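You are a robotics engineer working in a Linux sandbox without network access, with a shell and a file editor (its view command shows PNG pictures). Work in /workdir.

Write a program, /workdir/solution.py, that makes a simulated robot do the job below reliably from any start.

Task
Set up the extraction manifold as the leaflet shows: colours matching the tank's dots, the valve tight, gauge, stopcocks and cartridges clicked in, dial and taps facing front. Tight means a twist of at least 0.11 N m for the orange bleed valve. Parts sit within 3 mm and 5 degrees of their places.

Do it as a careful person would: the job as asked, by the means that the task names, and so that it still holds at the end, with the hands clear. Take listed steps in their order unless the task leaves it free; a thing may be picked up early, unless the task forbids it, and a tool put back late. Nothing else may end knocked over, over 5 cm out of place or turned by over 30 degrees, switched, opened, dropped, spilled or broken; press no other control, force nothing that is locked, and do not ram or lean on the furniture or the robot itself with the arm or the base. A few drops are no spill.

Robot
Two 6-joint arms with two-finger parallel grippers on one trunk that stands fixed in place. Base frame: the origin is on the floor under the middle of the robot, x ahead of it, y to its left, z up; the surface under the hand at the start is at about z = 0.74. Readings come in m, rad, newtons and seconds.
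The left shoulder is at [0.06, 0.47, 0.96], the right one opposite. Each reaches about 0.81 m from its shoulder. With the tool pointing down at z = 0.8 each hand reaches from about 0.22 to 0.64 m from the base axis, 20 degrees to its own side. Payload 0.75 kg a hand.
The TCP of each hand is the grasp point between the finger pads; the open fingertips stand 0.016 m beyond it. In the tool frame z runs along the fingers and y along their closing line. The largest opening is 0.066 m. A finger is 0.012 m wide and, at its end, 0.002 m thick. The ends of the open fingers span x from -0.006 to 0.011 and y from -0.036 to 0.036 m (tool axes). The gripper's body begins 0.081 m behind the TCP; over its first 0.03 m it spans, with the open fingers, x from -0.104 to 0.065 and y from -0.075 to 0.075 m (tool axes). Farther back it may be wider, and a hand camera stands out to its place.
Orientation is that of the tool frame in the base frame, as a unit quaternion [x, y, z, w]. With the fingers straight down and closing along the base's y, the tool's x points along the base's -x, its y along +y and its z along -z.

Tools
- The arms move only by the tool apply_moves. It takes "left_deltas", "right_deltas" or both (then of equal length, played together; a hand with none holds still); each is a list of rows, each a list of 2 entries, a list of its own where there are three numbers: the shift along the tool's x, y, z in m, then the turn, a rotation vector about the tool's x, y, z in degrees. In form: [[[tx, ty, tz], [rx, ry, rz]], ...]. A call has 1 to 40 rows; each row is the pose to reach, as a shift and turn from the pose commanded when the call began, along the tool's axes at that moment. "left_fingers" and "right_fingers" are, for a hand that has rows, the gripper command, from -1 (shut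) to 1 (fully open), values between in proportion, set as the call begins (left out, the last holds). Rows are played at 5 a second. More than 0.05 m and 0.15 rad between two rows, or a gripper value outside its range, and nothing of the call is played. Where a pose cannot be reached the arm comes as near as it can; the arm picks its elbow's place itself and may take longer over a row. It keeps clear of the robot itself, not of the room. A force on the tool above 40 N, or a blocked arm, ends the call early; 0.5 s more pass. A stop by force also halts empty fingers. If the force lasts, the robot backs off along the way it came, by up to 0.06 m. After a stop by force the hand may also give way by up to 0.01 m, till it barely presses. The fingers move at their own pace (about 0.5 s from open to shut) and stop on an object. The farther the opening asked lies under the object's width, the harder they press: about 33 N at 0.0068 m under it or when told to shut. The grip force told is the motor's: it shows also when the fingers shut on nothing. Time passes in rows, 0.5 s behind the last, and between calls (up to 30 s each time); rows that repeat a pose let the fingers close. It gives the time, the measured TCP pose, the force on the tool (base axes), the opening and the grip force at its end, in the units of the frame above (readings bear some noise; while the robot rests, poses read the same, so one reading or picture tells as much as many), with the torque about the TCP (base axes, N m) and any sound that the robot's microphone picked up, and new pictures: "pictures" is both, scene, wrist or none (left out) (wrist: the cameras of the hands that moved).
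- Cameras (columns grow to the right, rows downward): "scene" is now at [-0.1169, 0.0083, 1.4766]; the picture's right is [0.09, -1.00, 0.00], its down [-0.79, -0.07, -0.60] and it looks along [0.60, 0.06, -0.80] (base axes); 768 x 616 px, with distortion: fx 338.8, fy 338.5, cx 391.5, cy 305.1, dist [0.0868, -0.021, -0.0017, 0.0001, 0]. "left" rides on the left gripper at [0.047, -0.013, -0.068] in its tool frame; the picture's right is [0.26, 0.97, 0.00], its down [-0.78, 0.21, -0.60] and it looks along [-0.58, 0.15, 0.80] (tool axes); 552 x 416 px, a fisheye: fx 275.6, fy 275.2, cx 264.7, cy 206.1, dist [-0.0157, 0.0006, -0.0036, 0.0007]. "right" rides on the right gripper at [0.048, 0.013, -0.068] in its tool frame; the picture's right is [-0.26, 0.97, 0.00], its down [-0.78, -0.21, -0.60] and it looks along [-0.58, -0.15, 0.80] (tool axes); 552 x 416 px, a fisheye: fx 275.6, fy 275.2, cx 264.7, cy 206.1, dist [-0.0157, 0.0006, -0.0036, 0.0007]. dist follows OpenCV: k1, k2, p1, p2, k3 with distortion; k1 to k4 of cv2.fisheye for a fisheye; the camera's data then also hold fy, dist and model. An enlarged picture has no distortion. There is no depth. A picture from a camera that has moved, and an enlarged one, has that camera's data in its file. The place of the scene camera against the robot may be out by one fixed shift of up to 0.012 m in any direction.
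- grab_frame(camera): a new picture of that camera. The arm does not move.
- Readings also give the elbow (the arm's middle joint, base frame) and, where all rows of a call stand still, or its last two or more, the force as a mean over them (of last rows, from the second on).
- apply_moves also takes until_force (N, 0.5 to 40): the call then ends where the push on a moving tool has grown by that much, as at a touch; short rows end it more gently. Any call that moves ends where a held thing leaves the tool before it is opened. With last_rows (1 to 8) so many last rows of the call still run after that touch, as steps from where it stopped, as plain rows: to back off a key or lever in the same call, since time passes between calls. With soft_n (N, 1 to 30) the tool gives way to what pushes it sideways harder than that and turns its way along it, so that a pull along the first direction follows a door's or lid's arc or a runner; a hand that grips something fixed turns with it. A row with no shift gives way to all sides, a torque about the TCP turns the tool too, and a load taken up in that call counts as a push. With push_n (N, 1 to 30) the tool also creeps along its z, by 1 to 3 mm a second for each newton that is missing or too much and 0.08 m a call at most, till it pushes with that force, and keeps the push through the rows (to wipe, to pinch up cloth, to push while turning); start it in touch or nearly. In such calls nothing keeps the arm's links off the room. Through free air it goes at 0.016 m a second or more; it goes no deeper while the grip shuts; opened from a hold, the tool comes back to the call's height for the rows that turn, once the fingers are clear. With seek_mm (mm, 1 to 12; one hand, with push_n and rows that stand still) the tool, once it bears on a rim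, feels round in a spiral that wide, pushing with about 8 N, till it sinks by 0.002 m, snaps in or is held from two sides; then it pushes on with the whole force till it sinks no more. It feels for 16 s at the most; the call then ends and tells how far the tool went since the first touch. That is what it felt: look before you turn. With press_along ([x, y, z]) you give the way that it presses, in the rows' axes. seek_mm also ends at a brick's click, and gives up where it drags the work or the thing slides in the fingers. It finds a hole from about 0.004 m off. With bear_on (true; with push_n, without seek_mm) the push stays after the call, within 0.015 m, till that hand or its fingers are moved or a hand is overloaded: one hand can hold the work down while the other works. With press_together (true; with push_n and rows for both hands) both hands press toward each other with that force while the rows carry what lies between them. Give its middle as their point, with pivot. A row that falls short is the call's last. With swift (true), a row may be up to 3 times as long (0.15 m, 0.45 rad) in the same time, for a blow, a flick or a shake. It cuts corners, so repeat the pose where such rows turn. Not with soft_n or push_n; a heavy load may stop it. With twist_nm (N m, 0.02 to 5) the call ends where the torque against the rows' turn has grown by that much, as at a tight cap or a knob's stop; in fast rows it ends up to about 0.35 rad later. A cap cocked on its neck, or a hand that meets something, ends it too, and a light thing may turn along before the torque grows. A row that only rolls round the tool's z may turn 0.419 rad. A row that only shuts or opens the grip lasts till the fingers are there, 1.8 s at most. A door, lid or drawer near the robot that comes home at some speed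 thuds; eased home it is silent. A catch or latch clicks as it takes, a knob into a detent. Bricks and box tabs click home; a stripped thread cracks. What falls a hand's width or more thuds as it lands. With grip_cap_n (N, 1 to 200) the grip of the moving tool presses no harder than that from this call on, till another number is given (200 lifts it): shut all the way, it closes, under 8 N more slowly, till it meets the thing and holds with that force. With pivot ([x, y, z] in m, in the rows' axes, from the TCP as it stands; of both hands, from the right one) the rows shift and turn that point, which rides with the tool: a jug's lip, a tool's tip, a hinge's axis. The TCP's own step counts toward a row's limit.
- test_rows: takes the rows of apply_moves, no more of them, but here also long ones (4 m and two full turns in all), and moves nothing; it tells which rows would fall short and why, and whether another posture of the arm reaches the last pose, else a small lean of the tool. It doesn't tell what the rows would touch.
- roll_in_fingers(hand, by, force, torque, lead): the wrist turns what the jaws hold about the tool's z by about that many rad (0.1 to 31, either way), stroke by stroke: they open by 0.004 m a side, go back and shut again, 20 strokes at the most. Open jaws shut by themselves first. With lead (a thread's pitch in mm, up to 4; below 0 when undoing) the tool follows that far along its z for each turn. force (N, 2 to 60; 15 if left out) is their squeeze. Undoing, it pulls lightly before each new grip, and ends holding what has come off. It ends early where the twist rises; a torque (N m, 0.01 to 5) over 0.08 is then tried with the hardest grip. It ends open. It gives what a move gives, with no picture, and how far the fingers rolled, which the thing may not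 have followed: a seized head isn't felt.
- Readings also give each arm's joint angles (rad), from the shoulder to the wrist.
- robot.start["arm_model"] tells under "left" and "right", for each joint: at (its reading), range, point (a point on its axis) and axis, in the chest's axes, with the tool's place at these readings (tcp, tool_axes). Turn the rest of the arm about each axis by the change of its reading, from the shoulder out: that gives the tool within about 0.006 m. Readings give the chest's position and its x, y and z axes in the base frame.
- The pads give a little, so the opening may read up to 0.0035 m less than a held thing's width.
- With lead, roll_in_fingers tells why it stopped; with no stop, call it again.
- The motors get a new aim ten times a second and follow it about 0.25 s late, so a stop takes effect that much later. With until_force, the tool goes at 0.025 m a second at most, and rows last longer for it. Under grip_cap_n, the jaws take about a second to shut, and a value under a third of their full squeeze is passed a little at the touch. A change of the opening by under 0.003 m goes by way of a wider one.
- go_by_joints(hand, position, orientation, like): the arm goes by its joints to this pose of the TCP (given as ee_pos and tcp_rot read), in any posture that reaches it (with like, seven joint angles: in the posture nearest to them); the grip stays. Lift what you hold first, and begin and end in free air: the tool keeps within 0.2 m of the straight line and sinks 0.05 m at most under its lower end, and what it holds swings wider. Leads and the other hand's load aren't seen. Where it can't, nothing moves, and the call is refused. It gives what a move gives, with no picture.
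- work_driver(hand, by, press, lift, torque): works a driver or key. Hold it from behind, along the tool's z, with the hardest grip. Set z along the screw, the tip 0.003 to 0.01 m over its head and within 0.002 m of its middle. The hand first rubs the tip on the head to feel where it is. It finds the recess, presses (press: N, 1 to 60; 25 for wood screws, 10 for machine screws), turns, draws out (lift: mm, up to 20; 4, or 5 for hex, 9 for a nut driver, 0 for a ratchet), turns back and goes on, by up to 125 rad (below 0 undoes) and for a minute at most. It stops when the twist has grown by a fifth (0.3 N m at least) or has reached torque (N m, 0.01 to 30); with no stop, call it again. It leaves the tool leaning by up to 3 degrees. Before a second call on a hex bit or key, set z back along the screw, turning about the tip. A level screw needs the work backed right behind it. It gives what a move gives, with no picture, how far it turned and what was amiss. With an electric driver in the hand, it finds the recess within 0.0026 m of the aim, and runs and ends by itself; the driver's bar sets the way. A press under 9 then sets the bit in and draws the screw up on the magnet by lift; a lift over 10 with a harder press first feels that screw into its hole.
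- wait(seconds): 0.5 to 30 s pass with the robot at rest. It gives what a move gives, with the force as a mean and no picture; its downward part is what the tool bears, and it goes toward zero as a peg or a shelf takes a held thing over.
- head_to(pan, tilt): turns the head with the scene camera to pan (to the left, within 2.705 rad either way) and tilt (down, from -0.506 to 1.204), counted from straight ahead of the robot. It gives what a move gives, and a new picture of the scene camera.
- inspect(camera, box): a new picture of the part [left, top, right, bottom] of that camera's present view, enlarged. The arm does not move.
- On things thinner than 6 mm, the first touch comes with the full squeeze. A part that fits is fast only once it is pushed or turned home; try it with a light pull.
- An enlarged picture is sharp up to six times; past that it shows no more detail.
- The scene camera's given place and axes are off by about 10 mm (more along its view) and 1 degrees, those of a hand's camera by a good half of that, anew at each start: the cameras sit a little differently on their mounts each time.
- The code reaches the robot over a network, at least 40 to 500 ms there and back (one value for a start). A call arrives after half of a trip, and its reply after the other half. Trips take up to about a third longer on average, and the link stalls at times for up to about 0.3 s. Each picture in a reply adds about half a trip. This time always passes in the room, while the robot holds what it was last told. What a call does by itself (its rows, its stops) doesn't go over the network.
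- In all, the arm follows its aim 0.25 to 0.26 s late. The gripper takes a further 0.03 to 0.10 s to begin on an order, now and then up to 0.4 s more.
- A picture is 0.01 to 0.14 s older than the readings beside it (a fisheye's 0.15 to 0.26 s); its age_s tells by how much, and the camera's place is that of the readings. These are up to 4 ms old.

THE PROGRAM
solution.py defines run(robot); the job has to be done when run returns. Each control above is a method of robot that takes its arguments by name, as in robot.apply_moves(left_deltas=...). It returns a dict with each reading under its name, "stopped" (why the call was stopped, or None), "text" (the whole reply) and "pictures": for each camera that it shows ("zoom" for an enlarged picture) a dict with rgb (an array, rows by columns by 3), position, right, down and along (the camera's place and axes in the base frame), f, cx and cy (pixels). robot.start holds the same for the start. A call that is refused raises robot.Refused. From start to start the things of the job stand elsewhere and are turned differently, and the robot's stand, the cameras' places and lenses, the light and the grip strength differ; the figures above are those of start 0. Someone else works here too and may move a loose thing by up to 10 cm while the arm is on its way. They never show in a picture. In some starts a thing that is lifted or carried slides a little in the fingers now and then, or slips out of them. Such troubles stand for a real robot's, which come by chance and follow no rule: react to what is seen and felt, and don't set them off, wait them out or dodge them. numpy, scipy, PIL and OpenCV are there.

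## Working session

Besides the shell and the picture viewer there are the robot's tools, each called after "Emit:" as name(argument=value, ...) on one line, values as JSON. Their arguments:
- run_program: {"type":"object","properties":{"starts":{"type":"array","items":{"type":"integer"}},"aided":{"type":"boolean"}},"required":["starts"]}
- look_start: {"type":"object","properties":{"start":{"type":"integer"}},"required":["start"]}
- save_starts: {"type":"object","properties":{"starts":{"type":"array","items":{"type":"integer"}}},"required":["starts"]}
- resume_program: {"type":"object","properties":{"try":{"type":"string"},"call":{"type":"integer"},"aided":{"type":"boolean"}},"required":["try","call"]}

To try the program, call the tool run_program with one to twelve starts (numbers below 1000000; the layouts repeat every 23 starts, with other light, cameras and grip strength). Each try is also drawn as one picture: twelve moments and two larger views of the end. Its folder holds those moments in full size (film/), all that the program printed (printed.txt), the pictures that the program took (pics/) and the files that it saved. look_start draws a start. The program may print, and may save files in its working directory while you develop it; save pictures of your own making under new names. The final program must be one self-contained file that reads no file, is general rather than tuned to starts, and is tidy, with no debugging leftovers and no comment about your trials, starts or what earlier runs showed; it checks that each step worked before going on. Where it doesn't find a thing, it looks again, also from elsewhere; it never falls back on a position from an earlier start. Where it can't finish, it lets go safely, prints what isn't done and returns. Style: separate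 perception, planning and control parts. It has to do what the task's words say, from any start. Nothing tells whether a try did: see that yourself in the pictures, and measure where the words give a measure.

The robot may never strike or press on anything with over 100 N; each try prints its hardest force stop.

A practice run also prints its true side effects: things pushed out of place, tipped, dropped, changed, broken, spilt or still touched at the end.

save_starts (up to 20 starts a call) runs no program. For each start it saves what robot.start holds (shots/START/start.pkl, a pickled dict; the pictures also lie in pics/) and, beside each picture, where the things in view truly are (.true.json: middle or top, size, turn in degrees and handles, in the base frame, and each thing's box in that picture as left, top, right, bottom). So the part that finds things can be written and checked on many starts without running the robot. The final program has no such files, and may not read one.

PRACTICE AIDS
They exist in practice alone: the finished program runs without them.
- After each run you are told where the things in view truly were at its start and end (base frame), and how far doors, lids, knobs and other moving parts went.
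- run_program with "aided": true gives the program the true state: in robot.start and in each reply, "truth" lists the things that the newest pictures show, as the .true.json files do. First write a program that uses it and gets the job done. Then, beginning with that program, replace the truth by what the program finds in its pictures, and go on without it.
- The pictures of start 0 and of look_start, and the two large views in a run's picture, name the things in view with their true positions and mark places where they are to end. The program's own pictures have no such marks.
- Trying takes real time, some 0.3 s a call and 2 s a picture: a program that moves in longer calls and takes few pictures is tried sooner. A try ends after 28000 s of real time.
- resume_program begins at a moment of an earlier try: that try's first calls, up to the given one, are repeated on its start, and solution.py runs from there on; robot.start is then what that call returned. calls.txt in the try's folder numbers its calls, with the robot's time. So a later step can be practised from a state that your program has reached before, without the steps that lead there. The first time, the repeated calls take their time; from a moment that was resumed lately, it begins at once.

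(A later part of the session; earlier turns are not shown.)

```bash
cd /workdir; cat dev/src/g_plan.py
```

```text
# ======================================================================================
# Planning
# ======================================================================================


class Obstacles:
    """Things as they stand at one moment."""

    NEAR = 20 * MM

    def __init__(self, things):
        self.things = []
        for thing in things:
            corners = apply(thing.world, thing.shape.hull)
            self.things.append((thing.shape, inv(thing.world), corners.min(0) - self.NEAR, corners.max(0) + self.NEAR))

    def gaps(self, points):
        """How far each point is from the nearest thing, counted up to NEAR."""
        flat = points.reshape(-1, 3)
        gaps, least, most = np.full(len(flat), self.NEAR), flat.min(0), flat.max(0)
        for shape, back, low, high in self.things:
            if (least < high).all() and (most > low).all():
                near = np.flatnonzero(((flat > low) & (flat < high)).all(1))
                if len(near):
                    gaps[near] = np.minimum(gaps[near], shape.distance(apply(back, flat[near])))
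        return gaps.reshape(points.shape[:-1])


class Probes:
    """Points all over a hand, and how much room each should have."""

    def __init__(self, arm):
        fingers = []
        for finger in arm.fingers:
            fine, coarse = finger.shape.skin(4 * MM), finger.shape.skin(12 * MM)
            fingers.append(np.vstack([fine[fine[:, 2] > -22 * MM], coarse[coarse[:, 2] <= -22 * MM]]))
        palm = arm.tool.shape.skin(18 * MM)
        self.shut = np.vstack(fingers + [palm])
        self.sides = np.repeat([-1, 1, 0], [len(points) for points in fingers + [palm]])
        self.margins = np.minimum(0.5 * MM + 0.055 * (FINGERTIP[2] - self.shut[:, 2]), 9 * MM)
        self.corners = np.vstack([self.shut[self.shut[:, 2] > 15 * MM][::4], arm.tool.shape.hull])

    def at(self, opening):
        return self.shut + np.outer(self.sides, EY * opening / 2)


@dataclasses.dataclass
class Access:
    """How wide the fingers open at a part, and where the hand comes from or goes to."""
    opening: float
    back: np.ndarray
    cost: float


@dataclasses.dataclass
class Spot:
    """Where a part may be put, at what cost: into a carrier or (None) on the table. It is let go its drop above."""
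    place: np.ndarray
    cost: float
    carrier: Thing = None
    drop: float = 0.0
    final: bool = False


@dataclasses.dataclass
class Leg:
    """One hand takes a part to its seat, or sets it down on the way there. Last is the hand that is to seat it."""
    side: str
    grasp: np.ndarray
    width: float
    taking: Access
    spot: Spot
    last: str


class Planner:
    """Finds grasps, places to change the grasp or the hand, and ways there."""

    BACK, LIFT, GRAZE = 35 * MM, 40 * MM, 3.5 * MM
    ROOM = 0.05
    DETOUR = 2.5

    def __init__(self, world):
        self.world = world
        self.probes = {side: Probes(arm) for side, arm in world.arms.items()}

    def effort(self, side, part, tools, rises):
        """The cost of each tool pose for an arm, by its posture there and above; infinite where it is out of reach.

        A stretched arm takes its own friction for a great force and stops, the sooner the more it carries.
        """
        arm = self.world.arms[side]
        above = tools.copy()
        above[:, 2, 3] += rises
        q, raised = arm.angles_for(tools), arm.angles_for(above)
        room = np.minimum(arm.chain.room(q), arm.chain.room(raised))
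        stretch = ramp(np.minimum(q[:, 2], raised[:, 2]), *part.kind.elbow)
        lowest = (tools[:, 2, :3] @ self.probes[side].corners.T).min(1) + tools[:, 2, 3]
        lean = np.arccos(np.clip(-tools[:, 2, 2], -1, 1))
        cost = 0.7 * lean ** 2 + 1.5 * ramp(room, 0.35, 0) ** 2 + 4 * stretch ** 2 + 0.25 * q[:, 3] ** 2 + 0.04 * q[:, 5] ** 2
        return np.where((room > self.ROOM) & (stretch < 1) & (lowest > TABLE_TOP), cost, np.inf)

    def access(self, side, tool, width, obstacles, own, graze=0.0):
        """The best way for open fingers to come to a tool pose or leave it, or None. Own is the part between them.

        At a high cost they may lack as much of their room as graze says.
        """
        arm, probes, best = self.world.arms[side], self.probes[side], None
        ways = [-tool[:3, 2], unit(EZ - tool[:3, 2]), EZ]
        shut = (obstacles.gaps(apply(tool, probes.at(width))) - probes.margins).min()
        for gap, narrow in ((7 * MM, 0), (4 * MM, 0.25), (2.5 * MM, 0.6)):
            if shut <= -graze or (best and best.cost <= narrow):
                break
            points = apply(tool, probes.at(width + 2 * gap))
            there = min(shut, (obstacles.gaps(points) - probes.margins).min())
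            for k, way in enumerate(ways if there > -graze else []):
                if arm.chain.room(arm.angles_for(shifted(tool, way * self.BACK))) < self.ROOM:
                    continue
                swept = points + np.linspace(0.15, 1, 5)[:, None, None] * way * self.BACK
                spare = min(there, (obstacles.gaps(swept) - probes.margins).min())
                cost = narrow + 0.05 * k + float(ramp(spare, 4 * MM, 0)) ** 2 + 3 * max(-spare / MM, 0)
                if spare > -graze and (not best or cost < best.cost) and own.gaps(swept).min() > 1.5 * MM:
                    best = Access(width + 2 * gap, way * self.BACK, cost)
                    if spare == there:
                        break
        return best

    def leaving(self, side, part, tool, place, width):
        """The best way for the hand to leave a part at a place, or None."""
        own = Obstacles([Frame(place, shape=part.shape)])
        return self.access(side, tool, width, Obstacles(self.world.things(part)), own, self.GRAZE)

    def gap(self, side, tool):
        """How near a hand would be to anything at a tool pose."""
        return Obstacles(self.world.things()).gaps(apply(tool, self.probes[side].at(self.world.arms[side].width))).min()

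    def stations(self, part, attitudes, count=1):
        """Spots on the free table where the part can be set down."""
        world = self.world
        obstacles = Obstacles([t for t in world.things(part) if t is not world.table])
        spots = np.array([(x, y, TABLE_TOP) for x in np.arange(0.26, 0.52, 0.03) for y in np.arange(-0.2, 0.21, 0.04)])
        spots = spots[(world.inland(spots) > 55 * MM) & (spots[:, 0] < world.tank.world[0, 3] - 0.1)]
        found = []
        if part.bulky:
            if world.mat.found:
                spots = np.vstack([spots, world.mat.world[:3, 3]])
            skin = part.shape.skin(15 * MM)
            skin = skin[skin[:, 2] < 20 * MM] + EZ * 9 * MM
            for yaw in Kind.HEADINGS * DEG:
                points = spots[:, None] + skin @ rot_z(yaw).T
                free = (obstacles.gaps(points).min(1) > 8 * MM) & (world.inland(points).min(1) > -10 * MM)
                found += [Spot(pose(spot, rot_z(yaw)), self.DETOUR) for spot in spots[free]]
            return found
        ring = np.array([(r * math.cos(a), r * math.sin(a), 5 * MM) for r in (0, 0.02, 0.045) for a in np.arange(8) * math.pi / 4])
        chosen = []
        for spot in sorted(spots, key=lambda p: math.hypot(p[0] - 0.38, p[1])):
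            if len(chosen) < count and obstacles.gaps(spot + ring).min() > 15 * MM and all(norm(spot - p) > 0.07 for p in chosen):
                chosen.append(spot)
        for spot, attitude, yaw in itertools.product(chosen, attitudes, Kind.HEADINGS * DEG):
            R = rot_z(yaw) @ attitude
            place = spot - (R @ part.shape.middle) * [1, 1, 0] - EZ * (part.shape.hull @ R[2]).min()
            found.append(Spot(pose(place, R), self.DETOUR + (0.5 if R[2, 2] < 0.9 else part.kind.wobble)))
        return found

    def sockets(self, part):
        """A gauge or a stopcock hardly stands on the table, but it can wait in any free port of its kind, facing any way."""
        if part.kind.name not in ('gauge', 'stopcock'):
            return []
        obstacles, carrier = Obstacles(self.world.things(part)), self.world.carrier(part)[0]
        seats = [self.world.seat(other) for other in self.world.of_kind(part.kind.name)]
        return [Spot(seat @ pose(rotation=rot_z(yaw)), self.DETOUR, carrier, 3 * MM)
                for seat in seats if obstacles.gaps(apply(seat, [EZ * 20 * MM])) > 10 * MM for yaw in Kind.HEADINGS * DEG]

    def leg(self, part):
        """The first leg of the cheapest way of the part to its seat, or None."""
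        best, rests = self._search(part, []), [R for R in part.kind.rests if R[2, 2] > -0.9]
        for attitudes, count, fair in ((rests[:1], 1, self.DETOUR + 1.5), (rests, 1, 2 * self.DETOUR + 1.5), (rests, 3, np.inf)):
            if (best is None or best[0] > fair) and not self.world.riders(part):
                best = self._search(part, self.sockets(part) + self.stations(part, attitudes, count)) or best

    def _search(self, part, stations):
        """Places and grasps form a graph. Room for the hand is only checked where the cheapest way needs it."""
        world, kind, sides, holder = self.world, part.kind, list(self.world.arms), self.world.holder(part)
        grasps, widths, prices = kind.grasps, kind.widths, kind.costs
        if holder:
            grasps, widths, prices = np.r_[grasps, [inv(part.local)]], np.r_[widths, world.arms[holder].width + PAD_GIVE], np.r_[prices, 0]
        seats = [Spot(world.seat(part) @ pose(rotation=rot_z(yaw)), 0, world.carrier(part)[0], drop, True)
                 for drop in kind.drops for yaw in kind.yaws]
        spots = [Spot(part.world, np.inf)] + seats + stations
        places = np.array([shifted(spot.place, EZ * spot.drop) for spot in spots])
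        goal, inside = np.array([(spot.final, spot.carrier is not None) for spot in spots]).T
        drops, toll = np.array([(spot.drop, spot.cost) for spot in spots]).T
        toll += drops / (10 * MM) + (drops / (20 * MM)) ** 2
        tools = (places[:, None] @ grasps).reshape(-1, 4, 4)
        keys = np.round(tools[:, :3].reshape(-1, 12) @ np.sqrt(np.arange(2, 14)), 7)
        _, first, index = np.unique(keys, return_index=True, return_inverse=True)
        rises = np.where(inside, kind.rise - drops, self.LIFT)[first // len(grasps)]
        tools = tools[first]
        costs = np.concatenate([self.effort(side, part, tools, rises) + self.dislike(part, side, tools) for side in sides])
        index = np.hstack([index.reshape(len(places), -1) + k * len(first) for k in range(len(sides))])
        blind = 3 * np.maximum(kind.lean_to_see - np.arctan2(-grasps[:, 2, 0], -grasps[:, 2, 2]), 0)
        extra = np.tile(prices / 2 + np.outer(inside, blind), len(sides))
        obstacles, checked = Obstacles(world.things(part)), {}
        if holder:
            column = (sides.index(holder) + 1) * len(grasps) - 1
            extra[0], extra[0, column], costs[index[0, column]], checked[index[0, column]] = np.inf, 0, 0, None
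        useful = np.isfinite(costs[index]).sum(0) > 1
        columns, index, extra = np.flatnonzero(useful), index[:, useful], extra[:, useful]
        while useful.any():
            table = costs[index] + extra
            left, steps = np.where(goal, 0, np.inf), []
            for _ in range(4 if stations else 1):
                onward = table + (left + toll)[:, None]
                steps.append(onward.argmin(0))
                total = table + onward.min(0)
                steps.append(total.argmin(1))
                left = np.where(goal, 0, total.min(1))
            if not np.isfinite(left[0]):
                return None
            way, place = [], 0
            while not goal[place]:
                column = steps.pop()[place]
                way += [(place, column), (steps[-1][column], column)]
                place = steps.pop()[column]
            new = [(place, column) for place, column in way if index[place, column] not in checked]
            for place, column in new:
                side, g = divmod(columns[column], len(grasps))
                own = Obstacles([Frame(places[place], shape=part.shape)])
                graze = self.GRAZE * (place == 0 and part.world[2, 2] < 0.9)
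                access = self.access(sides[side], places[place] @ grasps[g], widths[g], obstacles, own, graze)
                checked[index[place, column]] = access
                costs[index[place, column]] += access.cost if access else np.inf
            if not new:
                target, column = way[1]
                side, g = divmod(columns[column], len(grasps))
                last = sides[columns[way[-1][1]] // len(grasps)]
                return left[0], Leg(sides[side], grasps[g], widths[g], checked[index[0, column]], spots[target], last)
        return None

    @staticmethod
    def dislike(part, side, tools):
        """The cost of tool poses like those at which something went wrong with this part."""
        cost = np.zeros(len(tools))
        for T in (T for hand, T in part.shunned if hand == side):
            cost += 1.5 * np.exp(-(((tools - T) / [0.7, 0.7, 0.7, 0.02]) ** 2).sum((1, 2)))
        return cost

    def order(self, parts):
        """Parts of one kind, those first whose seats are farthest for the hand that fills them."""
        def stretch(part):
            leg = part.found and self.leg(part)
            return norm(self.world.seat(part)[:3, 3] - self.world.arms[leg.last].chain.shoulder) if leg else 0
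        return sorted(parts, key=stretch, reverse=True) if len(parts) > 1 else parts

    def aside(self, part):
        """A tool pose that has the held part, as it is tilted, a little over the free table; or None."""
        side, stations = self.world.holder(part), self.stations(part, [part.world[:3, :3]], 3)
        if not stations:
            return None
        tools = np.array([shifted(spot.place, EZ * 30 * MM) @ inv(part.local) for spot in stations])
        costs = self.effort(side, part, tools, -25 * MM)
        return tools[costs.argmin()] if np.isfinite(costs.min()) else None

    def swing(self, part, opening):
        """The best arc of tool poses, about the origin of a seated knob, for turning it clockwise; and the hand."""
        seat, obstacles, best = self.world.seat(part)[:3, 3], Obstacles(self.world.things(part)), (0, None, None)
        headings = np.arange(180, -180, -5) * DEG
        for (side, arm), lean in itertools.product(self.world.arms.items(), np.arange(0, 51, 10) * DEG):
            arc = np.array([pose(EZ * 25 * MM - R @ [1.5 * MM, 0, 11 * MM], R) for R in (leaning(h, lean) for h in headings)])
            tools, probes = pose(seat) @ arc, self.probes[side]
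            q = arm.angles_for(tools)
            free = arm.chain.room(q) > 0.1
            for k in np.flatnonzero(free):
                free[k] = (obstacles.gaps(apply(tools[k], probes.at(opening))) - probes.margins).min() > 3 * MM
            first = 0
            for k in range(len(arc)):
                if not free[k] or not free[k - 1] or np.abs(q[k] - q[k - 1]).max() > 0.25:
                    first = k
                first = max(first, k - 24)
                worth = (k - first) * (1 - 0.75 * lean) * (1 - 0.6 * ramp(q[first:k + 1, 2].min(), 0.9, 0.55))
                if worth > best[0]:
                    best = worth, side, arc[first:k + 1]
        return best[1:]

    def way(self, side, goal):
        """Joint angles that lead to the goal over all that is between: the arm is raised at both ends as needed."""
        arm, probes, load = self.world.arms[side], self.probes[side], self.world.load(side)
        other = next(a for a in self.world.arms.values() if a is not arm)
        obstacles = Obstacles(self.world.things(load) + other.body)
        points, margins = probes.at(arm.width)[::2], probes.margins[::2]
        if load:
            skin = apply(load.local, load.shape.skin((14 if load.bulky else 7) * MM))
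            points, margins = np.vstack([points, skin]), np.r_[margins, np.full(len(skin), 2 * MM)]
        ends = [(obstacles.gaps(apply(arm.pose_at(q), points)) - margins).min() for q in (arm.angles, goal)]
        raised, best = np.array([0, -1, 0, 0, 0, 0]), None
        for up, down in sorted(itertools.product((0, 0.08, 0.17, 0.28, 0.42), repeat=2), key=sum):
            path = [arm.angles + up * raised] * (up > 0) + [goal + down * raised] * (down > 0) + [goal]
            if (arm.chain.room(np.array(path)) < 0).any():
                continue
            poses = []
            for a, b in zip([arm.angles] + path, path):
                count = math.ceil(norm((b - a) * [0.6, 0.6, 0.4, 0.25, 0.25, 0.12]) / 0.015) + 1
                poses += [arm.pose_at(q) for q in np.linspace(a, b, count + 1)[1:]]
            poses = np.array(poses)
            spare = (obstacles.gaps(points @ poses[:, :3, :3].transpose(0, 2, 1) + poses[:, None, :3, 3]) - margins).min(1)
            wanted = np.full(len(poses), 9 * MM)
            for end, T in zip(ends, (arm.tool.world, poses[-1])):
                wanted = np.minimum(wanted, end - 2 * MM + 0.08 * np.linalg.norm(poses[:, :3, 3] - T[:3, 3], axis=1))
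            short = (wanted - spare).max()
            if short <= 0:
                return path
            if best is None or short < best[0]:
                best = short, path, spare.min()
        return best[1] if best and best[2] > min(0, *ends) - 2 * MM else None
```

```bash
cd /workdir; cat dev/src/h_hand.py; cat dev/x4.py
```

```text
# ======================================================================================
# Control
# ======================================================================================


class Mishap(Exception):
    """A step did not work."""


class Link:
    """Passes calls to the robot, and each reply to a listener."""

    def __init__(self, robot):
        self.robot, self.listener, self.moved = robot, None, False

    def call(self, name, **arguments):
        try:
            reply = getattr(self.robot, name)(**arguments)
        except self.robot.Refused as refusal:
            raise Mishap(f'the robot refused: {refusal}') from None
        self.listener(reply)
        self.moved = name not in ('wait', 'inspect')
        return reply

    def picture(self, camera, box):
        """A picture is older than the readings, so the robot rests before it is taken."""
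        if self.moved:
            self.call('wait', seconds=0.5)
        return self.call('inspect', camera=camera, box=box)['pictures']['zoom']


class Hand:
    """Moves one arm.

    A joint follows its command only once that leads it by enough to overcome weight and friction. The lead is learnt,
    and a pose is met exactly by a last stroke in which every joint turns.
    """

    ROW_SHIFT, ROW_TURN = 0.04, 0.13
    LEAST = np.array([6, 8, 9, 11, 12, 10]) * 1e-3
    SCATTER = spread(0.25, 0.13)
    UNSURE = np.diag(np.tile([1.0, 3.5, 2.5, 1.5, 2.0, 1.0], 2) * 1e-3) ** 2

    def __init__(self, link, arm):
        self.link, self.arm, self.side, self.chain = link, arm, arm.side, arm.chain
        self.command, self.exact = arm.angles.copy(), False
        self.learnt, self.doubt = np.zeros(12), self.UNSURE.copy()
        self.habit = np.ones(6)

    def lead(self, q, way):
        """By how much the commands must lead joints that arrive at these angles turning this way (-1, 0 or 1 each)."""
        points, _, tool = self.chain.links(q)
        lever = math.hypot(*(0.3 * points[2] + 0.5 * points[3] + 0.2 * tool[:3, 3] - points[1])[:2])
        weight = 1e-3 * np.array([0, -3 - 45 * lever, -7, 0, -1, 0]) + self.learnt[:6]
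        friction = 1e-3 * np.array([2.6, 3 + 40 * lever, 8, 3.5, 4, 3]) + self.learnt[6:]
        return weight + way * friction

    def way_to(self, q):
        return np.sign(q - self.arm.angles) * (np.abs(q - self.arm.angles) > self.LEAST / 4)

    def stroke(self, q, free=True):
        """A short move to these joint readings. The lead is learnt from it if it is through free air."""
        before, way = self.arm.angles, self.way_to(q)
        command = q + self.lead(q, way)
        T = self.chain.forward(command)
        reply = self.link.call('go_by_joints', hand=self.side, position=T[:3, 3].tolist(),
                               orientation=Rotation.from_matrix(T[:3, :3]).as_quat().tolist(),
                               like=np.insert(command, 2, 0.0).tolist())
        self.command, self.exact = command, True
        self.heed(reply)
        self.link.call('wait', seconds=0.5)
        turned = way * (self.arm.angles - before) > self.LEAST / 2
        if free and turned.any() and np.abs(q - self.arm.angles).max() < 0.04:
            slope = np.hstack([np.eye(6), np.diag(way)])[turned]
            back = np.linalg.inv(self.chain.jacobian(q))[turned]
            noise = back @ self.SCATTER @ back.T
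            gain = self.doubt @ slope.T @ np.linalg.inv(slope @ self.doubt @ slope.T + noise)
            self.learnt += gain @ (q - self.arm.angles)[turned]
            self.doubt += 0.002 * self.UNSURE - gain @ slope @ self.doubt

    def run_up(self, goal, start):
        """The start, moved so that every joint turns well on the way to the goal, but the tool strays as little as can be."""
        need = goal - start
        ways = np.array(list(itertools.product(*[[np.sign(n)] if abs(n) > least else [-1, 1] for n, least in zip(need, self.LEAST)])))
        turns = ways * np.maximum(ways * need, 1.5 * self.LEAST)
        stray = np.linalg.norm((turns - need) @ self.chain.jacobian(goal)[:3].T, axis=1)
        best = np.argmin(stray + 0.7 * MM * (ways != self.habit).sum(1))
        self.habit = ways[best]
        return goal - turns[best]

    def angles_for(self, T):
        q = self.arm.angles_for(T)
        if np.min(self.chain.room(q)) < 0.005:
            raise Mishap('it is out of reach')
        return q

    def arrive(self, T, back):
        """Bring the tool exactly to a pose nearby, by a run-up that begins so far back."""
        goal = self.angles_for(T)
        self.stroke(self.run_up(goal, self.angles_for(shifted(T, back))))
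        self.stroke(goal)

    def play(self, commands, **options):
        """One call through these joint commands."""
        origin = self.chain.forward(self.command)
        steps = [step_between(origin, self.chain.forward(q)) for q in commands]
        rows = [[step[:3].tolist(), (step[3:] / DEG).tolist()] for step in steps]
        reply = self.link.call('apply_moves', **{f'{self.side}_deltas': rows}, **options)
        self.command = commands[-1].copy()
        self.heed(reply, 'push_n' in options)
        return reply

    def heed(self, reply, pressing=False):
        """After a stop the robot holds where it is. Only a pressing hand is meant to be stopped."""
        if reply['stopped'] or pressing:
            self.command, self.exact = self.arm.angles.copy(), False
            if not pressing:
                raise Mishap(reply['stopped'])

    def rows_through(self, aims, pace=1.0):
        """Joint commands, one for each row, that go through the aims."""
        commands = [self.command]
        for aim in aims:
            count = 1
            while True:
                rows = np.linspace(commands[-1], aim, count + 1)
                poses = [self.chain.forward(row) for row in rows]
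                size = max(max(norm(s[:3]) / self.ROW_SHIFT, norm(s[3:]) / self.ROW_TURN)
                           for s in map(step_between, poses, poses[1:])) / pace
                if size <= 1:
                    break
                count = max(count + 1, math.ceil(count * size))
            commands += list(rows[1:])
        return commands[1:]

    def follow(self, path, pace=1.0, rest=0, **options):
        """Take the joint readings through the path."""
        if not self.exact:
            self.stroke(self.arm.angles)
        aims, q = [], self.arm.angles
        for goal in path:
            way = np.sign(goal - q) * (np.abs(goal - q) > self.LEAST / 4)
            if not aims and np.abs(q + self.lead(q, way) - self.command).max() > 0.015:
                aims.append(q + self.lead(q, 0.7 * way))
            aims.append(goal + self.lead(goal, way))
            q = goal
        travel = min(1.0, norm(q - self.arm.angles) / 1.5)
        self.doubt = (1 - travel) * self.doubt + travel * self.UNSURE / 2
        commands = self.rows_through(aims, pace)
        commands += commands[-1:] * rest
        for k in range(0, len(commands), 30):
            reply = self.play(commands[k:k + 30], **options)
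        return reply

    def line(self, T, spacing=12 * MM):
        """Joint angles along the straight way from the tool's pose to this one."""
        here = self.arm.tool.world
        step = step_between(here, T)
        count = max(1, math.ceil(max(norm(step[:3]) / spacing, norm(step[3:]) / 0.1)))
        return self.angles_for(np.array([nudged(here, step * k / count) for k in range(1, count + 1)]))

    def shift(self, way, **options):
        """Move the tool in a straight line, as far of the way as it reaches."""
        for share in (1, 0.7, 0.4, 0.2):
            T = shifted(self.arm.tool.world, share * way)
            if self.chain.room(self.arm.angles_for(T)) > 0.01:
                return self.follow(self.line(T), **options)
        return None

    def press(self, force, **options):
        """Let the robot creep straight down until it presses with the force."""
        along = -self.arm.tool.world[2, :3]
        return self.play([self.command] * 3, push_n=force, press_along=along.tolist(), **options)

    def fingers(self, opening):
        return {f'{self.side}_fingers': float(np.clip(2 * opening / WIDEST - 1, -1, 1))}

    def grip(self, opening, **options):
        """Move the fingers, with the arm at ease so that it neither pushes nor springs."""
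        command = self.arm.angles + self.lead(self.arm.angles, 0) if self.exact else self.command
        return self.play([command] * 3, **self.fingers(opening), **options)
"""Development harness: logging, overlays, state dumps."""
exec(open('/workdir/dev/lib.py').read())
import re,traceback
def log(*a):
    with open('log.txt','a') as f: print(*a,file=f)
class D: n=0; truth=None; shots=0; reply=None; job=None; t=0; fits=[]; views=False; t0=time.time(); known={}
def wrap_(cls,name):
    def deco(f):
        old=getattr(cls,name); setattr(cls,name,lambda *a,**k:f(old,*a,**k)); return f
    return deco
@wrap_(Link,'call')
def _(old,s,name,**kw):
    try: r=old(s,name,**kw)
    finally: D.n+=1
    D.reply=r; D.t=r.get('t',D.t)
    for h in SIDES:
        if h+'_ft_force' in r and norm(r[h+'_ft_force'])>33 and name!='inspect': log('   FORCE call',D.n,h,'%.0f'%norm(r[h+'_ft_force']),'elbow %.2f'%r[h+'_joint angles'][3])
    if r.get('truth'): D.truth=r['truth']; track(r['truth'])
    extra=[l for l in r['text'].split('\n') if re.search('heard|went since|stopped|short|amiss|rolled',l)]
    if extra: log('   call',D.n,name,extra)
    return r
def part_of(w,name):
    ws=name.split(); col={v:k for k,v in COLOURS.items()}.get(ws[0]); return w.parts.get((ws[-1],col))
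def track(truth):
    for t in truth:
        p=part_of(D.job.world,t['name']) if D.job else None; o=D.known.get(t['name'])
        if o and p is not D.part and (norm(np.subtract(t['centre'],o['centre']))>4*MM or abs(t['tilt']-o['tilt'])>8) and not (p and p.seated and o.get('own')): log('   TRUTH call',D.n,t['name'],'moved',o['centre'],'->',t['centre'],'tilt',o['tilt'],t['tilt'])
        D.known[t['name']]=dict(t,own=p is D.part)
D.part=None
def true_of(part):
    for t in D.truth or []:
        if part_of(D.job.world,t['name']) is part: return t
def err(part):
    t=true_of(part)
    if not t: return ''
    s='err %s tilt %s/%.0f'%(((part.middle()-t['centre'])/MM).round(1),t['tilt'],angle_between(part.world[:3,2],EZ)/DEG)
    if not part.kind.round and t['tilt']<20: s+=' yaw %.0f/%.1f'%(wrap((t['yaw']+90)*DEG)/DEG,math.atan2(part.world[1,0],part.world[0,0])/DEG)
    return s
@wrap_(Fit,'__init__')
def _(old,s,*a): old(s,*a); s.kept=False; D.fits.append(s)
@wrap_(Fit,'keep')
def _(old,s): old(s); s.kept=True
def sup(f,t,v):
    m=[e.matched[e.owner==e.targets.index(t)] for e in f.edges if e.view is v and t in e.targets]; m=np.concatenate(m) if m else np.zeros(0)
    return '%.0f/%d'%(100*m.sum()/max(len(m),1),len(m))
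def save(s,f,name):
    for v,tg in f.sightings:
        cv2.imwrite('v%03d_%s.jpg'%(D.shots,name.replace(' ','_')),draw(v,tg,s.scenery(),f),[1,85])
        if D.views: pickle.dump(dict(truth=D.truth,scene=v.camera is s.camera,image=(v.image*255).round().clip(0,255).astype(np.uint8),f=v.f,centre=v.centre,cam=v.camera.world,things={t.name:t.world for t in s.things()},targets=[getattr(t,'name',None) for t in tg],body={h:[b.world for b in a.body] for h,a in s.arms.items()}),open('view%03d.pkl'%D.shots,'wb'))
        D.shots+=1
@wrap_(World,'study')
def _(old,s,targets,cameras,*a,**k):
    D.fits=[]; t0=time.process_time(); before=targets[0].local.copy(); ok=old(s,targets,cameras,*a,**k)
    f=next((f for f in D.fits[::-1] if f.kept),D.fits[0]); n=D.shots; save(s,f,targets[0].name); show=list(targets)+list(k.get('besides',[]))[:1]
    log('  v%d'%n,'ok' if ok else 'FAIL','%d/%d'%(D.fits.index(f)+1,len(D.fits)),'+'.join(c[0] for c in cameras),*[t.name.split()[-1]+' '+','.join(sup(f,t,v) for v,_ in f.sightings) for t in show],*['f%.0f'%(100*np.mean([f.support(t)[0] for t in s.arms[c].fingers])) for c in cameras if c!='scene'],'s%.1f'%f.surprise(),d6(step_between(before,targets[0].local)).round(1),err(targets[0]) if isinstance(targets[0],Part) else '',*(['alt']+['%.2f'%g.support(targets[0])[0] for g in D.fits] if len(D.fits)>1 else []))
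    D.fits=[]; return ok
@wrap_(World,'turn_to_match')
def _(old,s,part,views):
    b=part.world; r=old(s,part,views)
    if r: log('  TURNED',part.name,d6(step_between(b,part.world))[5])
    return r
@wrap_(World,'study_fingers')
def _(old,s,side):
    D.fits=[]; a=s.arms[side]; b=a.camera.local.copy(); old(s,side); f=D.fits[0]; save(s,f,'fingers')
    log('  v%d fingers'%(D.shots-1),side,*['%.2f/%d'%f.support(t) for t in a.fingers],'s%.1f'%f.surprise(),d6(step_between(b,a.camera.local)).round(1))
@wrap_(Finder,'pin')
def _(old,s,thing,view,pixel):
    D.fits=[]; ok=old(s,thing,view,pixel); w=s.world
    if D.fits and (view.camera is not w.camera or D.part or not ok):
        f=D.fits[-1]; save(w,f,'pin_'+thing.name); log('  v%d pin'%(D.shots-1),thing.name,ok,*['%.2f'%g.support(thing)[0] for g in D.fits],thing.middle().round(3),err(thing) if isinstance(thing,Part) else '')
    D.fits=[]; return ok
@wrap_(Finder,'survey')
def _(old,s):
    old(s); w=s.world; log('SURVEY call',D.n,'tank',w.tank.world[:3,3].round(3),'lost',[t.name for t in [w.tank,w.tray,w.mat,*w.parts.values()] if not t.found],'lying',[p.name for p in w.parts.values() if p.found and p.world[2,2]<.9])
@wrap_(Planner,'leg')
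def _(old,s,part):
    t0=time.process_time(); l=old(s,part)
    if D.part is not part: return l
    if l is None: log('PLAN',part.name,'none'); return l
    R=l.grasp[:3,:3]; tl=lambda T:'%.0f@%.0f'%(angle_between(T[:3,2],-EZ)/DEG,math.atan2(T[1,1],T[0,1])/DEG-90)
    log('PLAN call',D.n,part.name,l.side,'final' if l.spot.final else 'to %s tilt %.0f'%(l.spot.place[:2,3].round(2),angle_between(l.spot.place[:3,2],EZ)/DEG)+(' SOCKET' if l.spot.carrier else ''),'h %.0f'%(apply(l.grasp,FINGERTIP-EZ*Kind.DEPTH)[2]/MM),'lean %.0f'%(math.atan2(-R[2,0],-R[2,2])/DEG),'pick',tl(part.world@l.grasp),'put',tl(l.spot.place@l.grasp),'gap %.1f'%((l.taking.opening-l.width)/2/MM) if l.taking else 'held','drop %.0f'%(l.spot.drop/MM) if l.spot.drop else '','%.1fs'%(time.process_time()-t0))
    return l
_lower=Fitter.lower
def lower(hand,tool_at,*a):
    n=D.n; h=_lower(hand,tool_at,*a); log('  lower %.1f calls %d'%(h/MM,D.n-n),'off',((hand.arm.tool.world-tool_at(0))[:2,3]/MM).round(1)); return h
Fitter.lower=staticmethod(lower)
@wrap_(Fitter,'bring')
def _(old,s,part,leg):
    n=D.n; f=old(s,part,leg); a=s.hands[leg.side].arm
    log('  hover call',D.n,d6(step_between(f(0)@part.local,part.world)).round(1),'inhand',d6(step_between(inv(leg.grasp),part.local)).round(1),'w %.1f'%(a.width/MM),'calls',D.n-n); return f
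@wrap_(Fitter,'press_home')
def _(old,s,part,leg):
    log('PRESS_HOME call',D.n,part.name,'fast',part.fast,'misfit',(np.array(s.world.misfit(part))/[MM,MM,DEG,DEG]).round(1)); old(s,part,leg)
_click=Fitter.click
def click(hand,part,tool_at):
    n=D.n
    try: _click(hand,part,tool_at)
    finally: log('  click calls %d'%(D.n-n),'off',((hand.arm.tool.world-tool_at(0))[:3,3]/MM).round(1))
Fitter.click=staticmethod(click)
@wrap_(Fitter,'tighten')
def _(old,s,v):
    tw=[]; f=Hand.follow
    def follow(h,path,*a,**k):
        r=f(h,path,*a,**k)
        if k.get('rest')==3: z=h.arm.tool.world[:3,2]; tw.append('%.0f'%(100*r[h.side+'_wrist_torque']@z/z[2] if 0 else 100*(r[h.side+'_wrist_torque']@z)/z[2])); D.arc=(h.side,len(path),angle_between(z,-EZ)/DEG)
        return r
    Hand.follow=follow; D.arc=None
    try: old(s,v)
    finally: Hand.follow=f; log('  tighten call',D.n,D.arc,' '.join(tw))
@wrap_(World,'accept')
def _(old,s,part):
    m=s.misfit(part); old(s,part); t=true_of(part); log('SEATED call',D.n,'t %.0f'%D.t,'real %.0f'%(time.time()-D.t0),part.name,'misfit %.1f %.1f %.1f %.1f'%(m[0]/MM,m[1]/MM,m[2]/DEG,m[3]/DEG),*([t['centre'],t['yaw'],t['tilt']] if t else []))
@wrap_(Job,'install')
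def _(old,s,part):
    dump(s,part.name.replace(' ','_')+'.pkl'); D.part=part; old(s,part); D.part=None
@wrap_(Job,'step')
def _(old,s,part):
    try: return old(s,part)
    except Mishap as m: log('MISHAP call',D.n,part.name,m,'|',' < '.join(f.name for f in traceback.extract_tb(m.__traceback__)[::-1] if f.name not in ('_','<lambda>'))[:80]); raise
@wrap_(Job,'recover')
def _(old,s,*a):
    try: return old(s,*a)
    except Mishap as m: log('MISHAP in recover',D.n,m,'|',' < '.join(f.name for f in traceback.extract_tb(m.__traceback__)[::-1] if f.name not in ('_','<lambda>'))[:80]); raise
def dump(job,name):
    link=job.scout.link; robot=link.robot; link.robot=None
    try: pickle.dump((job,D.n),open(name,'wb'))
    finally: link.robot=robot
    with open('dumps.txt','a') as f: print(name,D.n,file=f)
def load(robot,name):
    job,D.n=pickle.load(open(name,'rb')); job.scout.link.robot=robot; D.job=job; D.truth=robot.start.get('truth')
    w=job.world; kinds=make_kinds(); w.tank.shape,w.tray.shape,w.mat.shape=tank_shape(),tray_shape(),mat_shape()
    for (k,c),p in w.parts.items(): p.kind=kinds[k]; p.shape=p.kind.shape(c)
    job.scout.prepare=lambda:None
    return job
def say(tag,h):
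    r=D.reply; log(tag,'F',r.get(h+'_ft_force'),'w',r.get(h+'_gripper_width'),'g',r.get(h+'_grasp_force'),'tq',r.get(h+'_wrist_torque'))
def go(robot,name=None):
    j=D.job=load(robot,name) if name else Job(robot)
    if name: del j.scout.prepare; Scout.prepare=lambda s:None
    try: j.run()
    except Exception: log(traceback.format_exc())
    log('FINAL',truths('stopcock','cartridge'))
    log('END call',D.n,'t %.0f'%D.t,'real %.0f'%(time.time()-D.t0),'cpu %.0f'%time.process_time(),'undone',[p.name for p in j.world.parts.values() if not p.seated])
def auto(robot,*runs):
    """Resume with the dump whose arms stand as the robot's do."""
    import glob
    for r in runs:
        for f in glob.glob('/workdir/runs/%s/dumps.txt'%r):
            d=f[:-9]; times={l.split()[0]:float(l.split()[1]) for l in open(d+'calls.txt') if l[:1].isdigit()}
            for l in open(f):
                name,n=l.split()
                if abs(times.get(n,-99)-robot.start['t'])<6:
                    j,_=pickle.load(open(d+name,'rb'))
                    if all(norm(a.angles-np.array(robot.start[h+'_joint angles'])[Chain.USED])<0.02 for h,a in j.world.arms.items()):
                        log('RESUME',d,name,n); return go(robot,d+name)
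    log('no dump for',robot.start['t'])
def truths(*words):
    return ' | '.join('%s z%.0f y%.0f t%.0f'%(t['name'].replace('extraction ','')[:10],t['centre'][2]*1000,t['yaw'],t['tilt']) for t in D.truth or [] if any(w in t['name'] for w in words) and t['centre'][2]>0.85)
```

```bash
cd /workdir; cat dev/src/f_world.py dev/src/f_zfind.py
```

```text
class Thing(Frame):
    """A thing in the room. It is sought by its main paint, in each of its attitudes."""

    def __init__(self, name, shape, paint=None, attitudes=()):
        super().__init__(shape=shape)
        self.name, self.paint, self.attitudes, self.found = name, paint, attitudes, paint is None
        self.bulky = shape.reach > 0.1

    def points(self):
        return apply(self.world, self.shape.hull)

    def middle(self):
        return apply(self.world, self.shape.middle)

    def moved(self, place, shift, turn):
        """The covariance of the thing's pose if it moved by about so many mm and degrees in the axes of a place."""
        A = carry(place, self.world)
        return A @ spread(shift, turn) @ A.T

    def slid(self, shift, turn):
        """The same, if it slid on what it stands on."""
        return self.moved(pose(self.middle()), (shift, shift, 0.1 + 0.02 * shift), (0.05, 0.05, turn))


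class Part(Thing):
    """A thing that has a seat. It is fast once it has clicked or is tight, and sure once its attitude is beyond doubt."""

    def __init__(self, kind, colour=None):
        name = f'{COLOURS[colour]} {kind.name}' if colour else kind.name
        attitudes = [rot_z(yaw) @ rest for rest in kind.rests
                     for yaw in (Kind.HEADINGS[:1] if kind.round and abs(rest[2, 2]) > 0.9 else Kind.HEADINGS) * DEG]
        super().__init__(name, kind.shape(colour), colour or kind.paint, attitudes)
        self.kind, self.colour = kind, colour
        self.seated = self.fast = self.sure = False
        self.shunned = []

    def slipped(self, amount):
        """The covariance of the held part's pose if it slipped between the fingertips by about so many mm."""
        pinch = self.parent.world @ pose(FINGERTIP - EZ * Kind.DEPTH)
        rolled = self.moved(self.world, 0, (0, 0, 0 if self.kind.round or self.bulky else 4 * amount))
        return self.moved(pinch, amount * np.array([1, 0.4, 1]), amount * np.array([1.5, 3, 1.5])) + rolled


class World:
    """All that is believed of the room, and the looks that improve it."""

    def __init__(self, link):
        start = link.robot.start
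        self.belief = Belief()
        self.arms = {side: Arm(side, start, self.belief) for side in SIDES}
        link.listener = self.read
        self.camera = Frame()
        self.eyes = Eyes(link, {'scene': self.camera, **{side: arm.camera for side, arm in self.arms.items()}})
        self.table = Thing('table', slab_shape((-550, 550), (-900, 900), (-40, 0), TABLE))
        self.table.state = pose((0.55, 0, TABLE_TOP))
        self.stand = Thing('stand', slab_shape((-300, 185), (-700, 700), (700, 840), ROBOT))
        self.back = Thing('leaflet and tub', slab_shape((205, 400), (-480, 330), (0, 300), GLASS), GLASS)
        facing = [rot_z(yaw * DEG) for yaw in range(-40, 41, 10)]
        self.tank = Thing('tank', tank_shape(), WHITE, facing)
        self.tray = Thing('tray', tray_shape(), GREY, facing)
        self.mat = Thing('mat', mat_shape(), GREY, facing)
        self.back.parent = self.tank
        self.parts, self.in_work = {}, None
        for kind in make_kinds().values():
            for colour in COLOURS if kind.name in ('tube', 'stopcock', 'cartridge') else [None]:
                self.parts[kind.name, colour] = Part(kind, colour)

    def things(self, besides=None):
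        fixed = [self.table, self.stand, self.back, self.tank, self.tray, self.mat]
        return [thing for thing in fixed + list(self.parts.values()) if thing.found and thing is not besides]

    def scenery(self):
        return self.things() + [piece for arm in self.arms.values() for piece in arm.body]

    def of_kind(self, name):
        return [part for part in self.parts.values() if part.kind.name == name]

    def load(self, side):
        return next((part for part in self.parts.values() if part.parent is self.arms[side].tool), None)

    def holder(self, part):
        return next((side for side, arm in self.arms.items() if part.parent is arm.tool), None)

    def riders(self, thing):
        return [part for part in self.parts.values() if part is not thing and part.rides_on(thing)]

    def inland(self, points):
        """How far points are from the edge of the table; below zero beyond it."""
        return (self.table.shape.high - np.abs(apply(inv(self.table.world), points)))[..., :2].min(-1)

    def put(self, thing, place, cov):
        """Forget what was known of the thing's pose, and believe this."""
        thing.state, thing.parent, thing.found = place.copy(), None, True
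        self.belief.doubt(thing, cov, keep=0)

    def lose(self, part):
        self.put(part, part.world, spread(100, 60))
        part.found = part.seated = part.sure = False

    def read(self, reply):
        for side, arm in self.arms.items():
            if f'{side}_ee_pos' in reply:
                arm.read(reply)
        for sound in reply['text'].partition('heard: ')[2].partition('\n')[0].split(', '):
            self.hear(sound)

    def hear(self, sound):
        """A snap is the part in work clicking in. A pop is that part coming loose, or the stopcock under it."""
        part = self.in_work
        if sound == 'snap' and part:
            part.fast = True
        if sound == 'pop' and part:
            if part.kind.name == 'cartridge' and self.carrier(part)[0].fast:
                part = self.carrier(part)[0]
                self.belief.doubt(part, spread(0.5, (1, 1, 6)))
            part.fast = part.seated = False

    def carrier(self, part):
        """What a part sits on in the end, and its pose there."""
        y, rack = SEATS.get(part.colour, 0), self.parts['rack', None]
        carrier, y, z = {
            'valve': (self.tank, PORT_Y, PORT_TOP - 11),
            'gauge': (self.tank, -PORT_Y, PORT_TOP - 11),
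            'rack': (self.tank, 0, TANK_FLOOR),
            'tube': (rack, y * np.sign(rack.world[1, 1]), RACK_FLOOR),
            'lid': (self.tank, 0, RIM - LID_SKIRT),
            'stopcock': (self.parts['lid', None], y, LID_PORT - 5.8),
            'cartridge': (self.parts.get(('stopcock', part.colour)), 0, STOPCOCK_TOP - 7)}[part.kind.name]
        return carrier, pose((0, y * MM, z * MM))

    def seat(self, part):
        carrier, local = self.carrier(part)
        return carrier.world @ local

    def misfit(self, part):
        """How far a part is off its seat: sideways, upward, in tilt and in turn."""
        D = inv(self.seat(part)) @ part.world
        turn = 0.0 if part.kind.round else min(wrap(math.atan2(D[1, 0], D[0, 0]) - part.kind.yaws), key=abs)
        return norm(apply(D, EZ * part.kind.depth / 2)[:2]), D[2, 3], angle_between(D[:3, 2], EZ), turn

    def as_seated(self, part, turn=0.0):
        """The part's pose in its seat if it faces as it does now, or is turned by so much."""
        D = inv(self.seat(part)) @ part.world
        return self.seat(part) @ pose(rotation=rot_z(math.atan2(D[1, 0], D[0, 0]) + turn))

    def accept(self, part):
        """The part is seated: it is where its seat lets it be, and rides on its carrier from now on."""
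        carrier, wanted = self.carrier(part)[0], self.as_seated(part)
        play = {'rack': (3, 0.1), 'tube': (1, 1.5), 'lid': (0.8, 0.1)}.get(part.kind.name, (0.3, 0.7))
        self.belief.doubt(part, np.diag(step_between(part.world, wanted) / 2) ** 2)
        self.belief.observe(part, carrier, part.world, wanted, spread((play[0], play[0], 0.4), (play[1], play[1], 30)))
        self.belief.attach(part, carrier)
        part.seated = True

    def study(self, targets, cameras, aim=None, cases=({},), besides=(), least=0.4):
        """Look at the targets, and at some things besides, and correct what is believed. False where they are not seen.

        Each case tells, as a covariance for each, how things may have moved unseen. The first cases are the likelier.
        """
        belief, sightings = self.belief, []
        aim = np.vstack([thing.points() for thing in targets]) if aim is None else aim
        for name in cameras:
            unsure = belief.between(targets[0], self.eyes.cameras[name], pose(aim.mean(0)))
            first, last = (math.sqrt((unsure + case.get(targets[0], 0)).diagonal()[:3].max()) for case in (cases[0], cases[-1]))
            view = self.eyes.zoom(name, aim, max(8 * MM + 2 * first, last))
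            if view:
                sightings.append((view, [*targets, *besides, *(self.arms[name].fingers if name in self.arms else [])]))
        known, best = belief.cov, (least, None, None)
        for k, case in enumerate(cases):
            belief.cov = known.copy()
            for thing, cov in case.items():
                belief.doubt(thing, cov)
            fit = Fit(belief, sightings, self.scenery()).hunt().run()
            first, *rest = (fit.support(thing) for thing in targets)
            worth = min([first[0]] + [1.5 * share for share, count in rest if count >= 12])
            worth -= 0.05 * k + 0.1 * max(fit.surprise() - 6, 0)
            fit.undo()
            if worth > best[0]:
                best = worth, fit, belief.cov
            if best[0] > 0.7:
                break
        belief.cov = best[2] if best[1] else known
        if best[1] is None:
            return False
        best[1].keep()
        if isinstance(targets[0], Part) and self.turn_to_match(targets[0], [view for view, _ in sightings]):
            Fit(belief, sightings, self.scenery()).hunt().run().keep()
        return True

    def turn_to_match(self, part, views):
        """An outline says little about the way a dial or a tap faces. Turn the part if its paints clearly show another."""
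        if not len(part.kind.mistakes):
            return False
        turns, gains = np.r_[np.array([-15, 0, 15]) * DEG, part.kind.mistakes], 0
        for view in views:
            size = part.shape.reach * view.f / norm(part.middle() - view.camera.world[:3, 3])
            chart = Chart(view, [thing for thing in self.scenery() if thing is not part], max(size / 25, 1.5))
            rates = [chart.rate(part, part.world @ pose(rotation=rot_z(turn)))[0] for turn in turns]
            gains = gains + np.array(rates) / chart.span(part.shape.reach, part.middle()) ** 2
        if gains.max() < gains[:3].max() + 0.12:
            return False
        self.belief.doubt(part, spread(3, (4, 4, 10)), keep=0)
        part.nudge(np.r_[0, 0, 0, EZ * turns[gains.argmax()]])
        return True

    def study_fingers(self, side):
        """Learn how the hand's camera sits from where it sees the fingers."""
        arm = self.arms[side]
        aim = np.vstack([apply(finger.world, finger.shape.corners[0]) for finger in arm.fingers])
        fit = Fit(self.belief, [(self.eyes.zoom(side, aim, 12 * MM), arm.fingers)], arm.fingers).hunt(3000).run((20, 14, 9, 5, 4))
        fit.keep() if min(fit.support(finger)[0] for finger in arm.fingers) > 0.6 else fit.undo()


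class Finder:
    """Looks for things whose places are not known."""

    FIELD = np.array([(x, y, TABLE_TOP + z) for x in (0.22, 0.78) for y in (-0.75, 0.75) for z in (0, 0.1)])

    def __init__(self, world):
        self.world = world

    def allowed(self, points):
        """Where a thing may be: over the table, and short of the leaflet and the tub."""
        inside = (self.world.inland(points) > 10 * MM) & (points[..., 0] < 0.85)
        if self.world.tank.found:
            own = apply(inv(self.world.tank.world), points)[..., :2]
            inside &= ~((own > self.world.back.shape.low[:2]) & (own[..., 1:] < self.world.back.shape.high[1])).all(-1)
        return inside

    def floor(self, thing, points):
        """The height of what the thing would rest on at each point."""
        world, heights = self.world, np.full(len(points), TABLE_TOP)
        if thing in (world.tank, world.tray, world.mat):
            return heights + (BOARD + thing.shape.low[2]) * (thing is not world.tank)
        for other in world.things(thing):
            if other in (world.tray, world.mat) or (other.bulky and other.attitudes and not thing.bulky):
                heights = np.maximum(heights, other.world[2, 3] + other.shape.deck(apply(inv(other.world), points)))
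        return heights

    def settle(self, thing, place, eye):
        """The place, moved along the line of sight until the thing rests."""
        middle, lowest = apply(place, thing.shape.middle), apply(place, thing.shape.hull)[:, 2].min()
        levels = TABLE_TOP + np.arange(0.14, -0.001, -0.002)
        shifts = np.outer((levels - lowest) / (middle - eye)[2], middle - eye)
        feet = apply(place, thing.shape.hull[:8]) if thing.bulky else middle[None]
        floors = self.floor(thing, (shifts[:, None] + feet).reshape(-1, 3)).reshape(len(levels), -1).mean(1)
        level = floors[np.argmax(np.abs(floors - levels) < 1.01 * MM)] if not thing.bulky else floors[-3]
        return shifted(place, (middle - eye) * (level - lowest) / (middle - eye)[2])

    def odds(self, thing, place):
        """A part likelier stands than lies, and likeliest in a holder."""
        tray = self.world.tray
        if place[2, 2] < 0.9:
            return 1.0 if place[2, 2] > -0.9 else 0.8
        held = tray.found and np.linalg.norm(apply(tray.world, tray.shape.base) - place[:3, 3], axis=1).min() < 4 * MM
        return 1.4 if held else 1.1

    def guesses(self, chart, thing, pixel, slide, every):
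        """The thing's likeliest places round a pixel, the best first, each after how much it explains."""
        heart, eye, found = thing.shape.heart(thing.paint), chart.view.camera.world[:3, 3], []
        for R in thing.attitudes[::every]:
            height = TABLE_TOP + BOARD + R[2] @ heart - (thing.shape.hull @ R[2]).min()
            place = pose(chart.view.at_height(pixel, height) - R @ heart, R)
            found.append(chart.rate(thing, place, slide * thing.shape.reach))
        found.sort(key=lambda guess: -guess[0] * self.odds(thing, guess[2]))
        step = 1.9 / chart.span(1, found[0][2][:3, 3])
        found = [chart.rate(thing, self.settle(thing, place, eye), step) for _, _, place in found[:12 // every]]
        return sorted(found, key=lambda guess: -guess[0] * self.odds(thing, guess[2]))

    def suppose(self, thing, place, camera):
        """Believe that the thing rests about here, as the camera saw it."""
        world = self.world
        world.put(thing, place, spread(1000, 60))
        middle = thing.middle()
        ray = pose(middle, frame_along(middle - camera.world[:3, 3]))
        across = 5 if thing.bulky else 1.5
        world.belief.observe(thing, camera, ray, ray, spread((across, across, 1000), 60))
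        if not isinstance(thing, Part):
            doubt = spread((1000, 1000, 0.3), (0.1, 0.1, 4))
        elif thing.bulky:
            doubt = spread((1000, 1000, 4), (4, 4, 5))
        elif abs(place[2, 2]) > 0.9:
            doubt = spread((1000, 1000, 1), (1.5, 1.5, 10))
        else:
            doubt = spread((1000, 1000, 2), (12, 5, 8))
        level = pose(middle, frame_along(EZ, place[:3, 2]))
        world.belief.observe(thing, None, level, level, doubt)

    def pin(self, thing, view, pixel):
        """Fit the likeliest places in a near view, and believe the best if it is good enough. One like the last is favoured."""
        world, last = self.world, thing.world if thing.found else None
        others = [other for other in world.scenery() if other is not thing]
        grain = thing.shape.reach / (40 if thing.bulky else 25) * view.f / norm(view.at_height(pixel, TABLE_TOP) - view.camera.world[:3, 3])
        chart, tried, best = Chart(view, others, max(grain, 2)), [], (0, None)
        for gain, share, place in self.guesses(chart, thing, pixel, 0.2 if thing.bulky else 0.6, 1):
            if len(tried) == 4 or 2.5 * gain < best[0] or share < 0.03:
                break
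            if all(norm(step_between(place, other) / [0.02, 0.02, 0.02, 0.45, 0.45, 0.45]) > 1 for other in tried):
                tried.append(place)
                self.suppose(thing, place, view.camera)
                fit = Fit(world.belief, [(view, [thing])], others + [thing]).hunt(500).run()
                seen, odds, support = inv(view.camera.world) @ thing.world, self.odds(thing, thing.world), fit.support(thing)[0]
                fit.undo()
                gain, share, _ = chart.rate(thing, view.camera.world @ seen)
                alike = last is not None and norm(step_between(last, place)[3:]) < 40 * DEG
                worth = gain * (0.5 + support) * odds * (1.2 if alike else 1)
                if share > 0.1 and support > 0.45 and share + support > 0.8 and worth > best[0]:
                    best = worth, place
        thing.found = best[1] is not None
        if thing.found:
            self.suppose(thing, best[1], view.camera)
            Fit(world.belief, [(view, [thing])], others + [thing]).hunt(500).run().keep()
        return thing.found

    def find(self, thing, camera, wide):
        """Look for a thing in a wide view, then closely where it seems to be."""
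        world = self.world
        thing.found = False
        chart = Chart(wide, world.scenery(), 3 if thing.bulky else 1.5)
        every = max(1, len(thing.attitudes) // 24)
        found = [self.guesses(chart, thing, pixel, 0.8, every)[0] for pixel in chart.spots(thing, self.allowed)]
        tried = []
        for _, share, place in sorted(found, key=lambda guess: -guess[0] * guess[1] ** 2):
            heart = apply(place, thing.shape.heart(thing.paint))
            new = all(norm(heart - other) > 0.5 * thing.shape.reach for other in tried)
            if new and len(tried) < 4 and share > 0.05 and self.allowed(heart):
                tried.append(heart)
                view = world.eyes.zoom(camera, apply(place, thing.shape.hull), 30 * MM)
                if view and self.pin(thing, view, view.project(heart)):
                    return True
        return False

    def chart_table(self):
        world = self.world
        world.table.state, (x, y) = Chart(world.eyes.zoom('scene', self.FIELD), [], 3).table()
        world.table.shape = slab_shape((-x, x), (-y, y), (-40, 0), TABLE)

    def find_lost(self, camera, area):
        """Look over an area for all that is not found, the larger before the smaller."""
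        world = self.world
        things = [world.tank, *world.of_kind('lid'), *world.of_kind('rack'), world.tray, world.mat]
        things += [part for name in ('valve', 'cartridge', 'stopcock', 'tube', 'gauge') for part in world.of_kind(name)]
        lost = [thing for thing in things if not thing.found]
        wide = lost and world.eyes.zoom(camera, area)
        for thing in lost if wide else []:
            self.find(thing, camera, wide)

    def survey(self):
        """Find things from the scene camera: the tank first, then what is round it."""
        world = self.world
        if not world.tank.found:
            world.back.found = self.find(world.tank, 'scene', world.eyes.zoom('scene', self.FIELD))
        if world.tank.found:
            self.find_lost('scene', world.tank.world[:3, 3] + [[-0.22, -0.56, 0], [-0.22, 0.56, 0], [0.25, 0, 0.08]])
        self.find_lost('scene', self.FIELD)

    def review(self):
        """Check from the scene camera that the loose things are where they are believed to be; if not, seek them."""
        world = self.world
        for thing in (world.tank, world.tray, world.mat):
            cases = [{thing: thing.slid(shift, shift / 3)} for shift in (0.5, 8, 45)]
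            thing.found = thing.found and world.study([thing], ['scene'], cases=cases, besides=world.riders(thing), least=0.35)
        for part in world.parts.values():
            if part.found and part.parent is None and not part.fast:
                if not world.study([part], ['scene'], cases=[{part: part.slid(0.3, 1)}], least=0.35):
                    world.lose(part)
        self.survey()

    def try_seat(self, part):
        """Whether a lost part is seen in its seat."""
        world = self.world
        world.put(part, world.seat(part), spread(1000, 60))
        world.belief.observe(part, world.carrier(part)[0], part.world, part.world, spread((1, 1, 3), (2, 2, 15)))
        if not world.study([part], ['scene'], least=0.55):
            world.lose(part)
        return part.found
```

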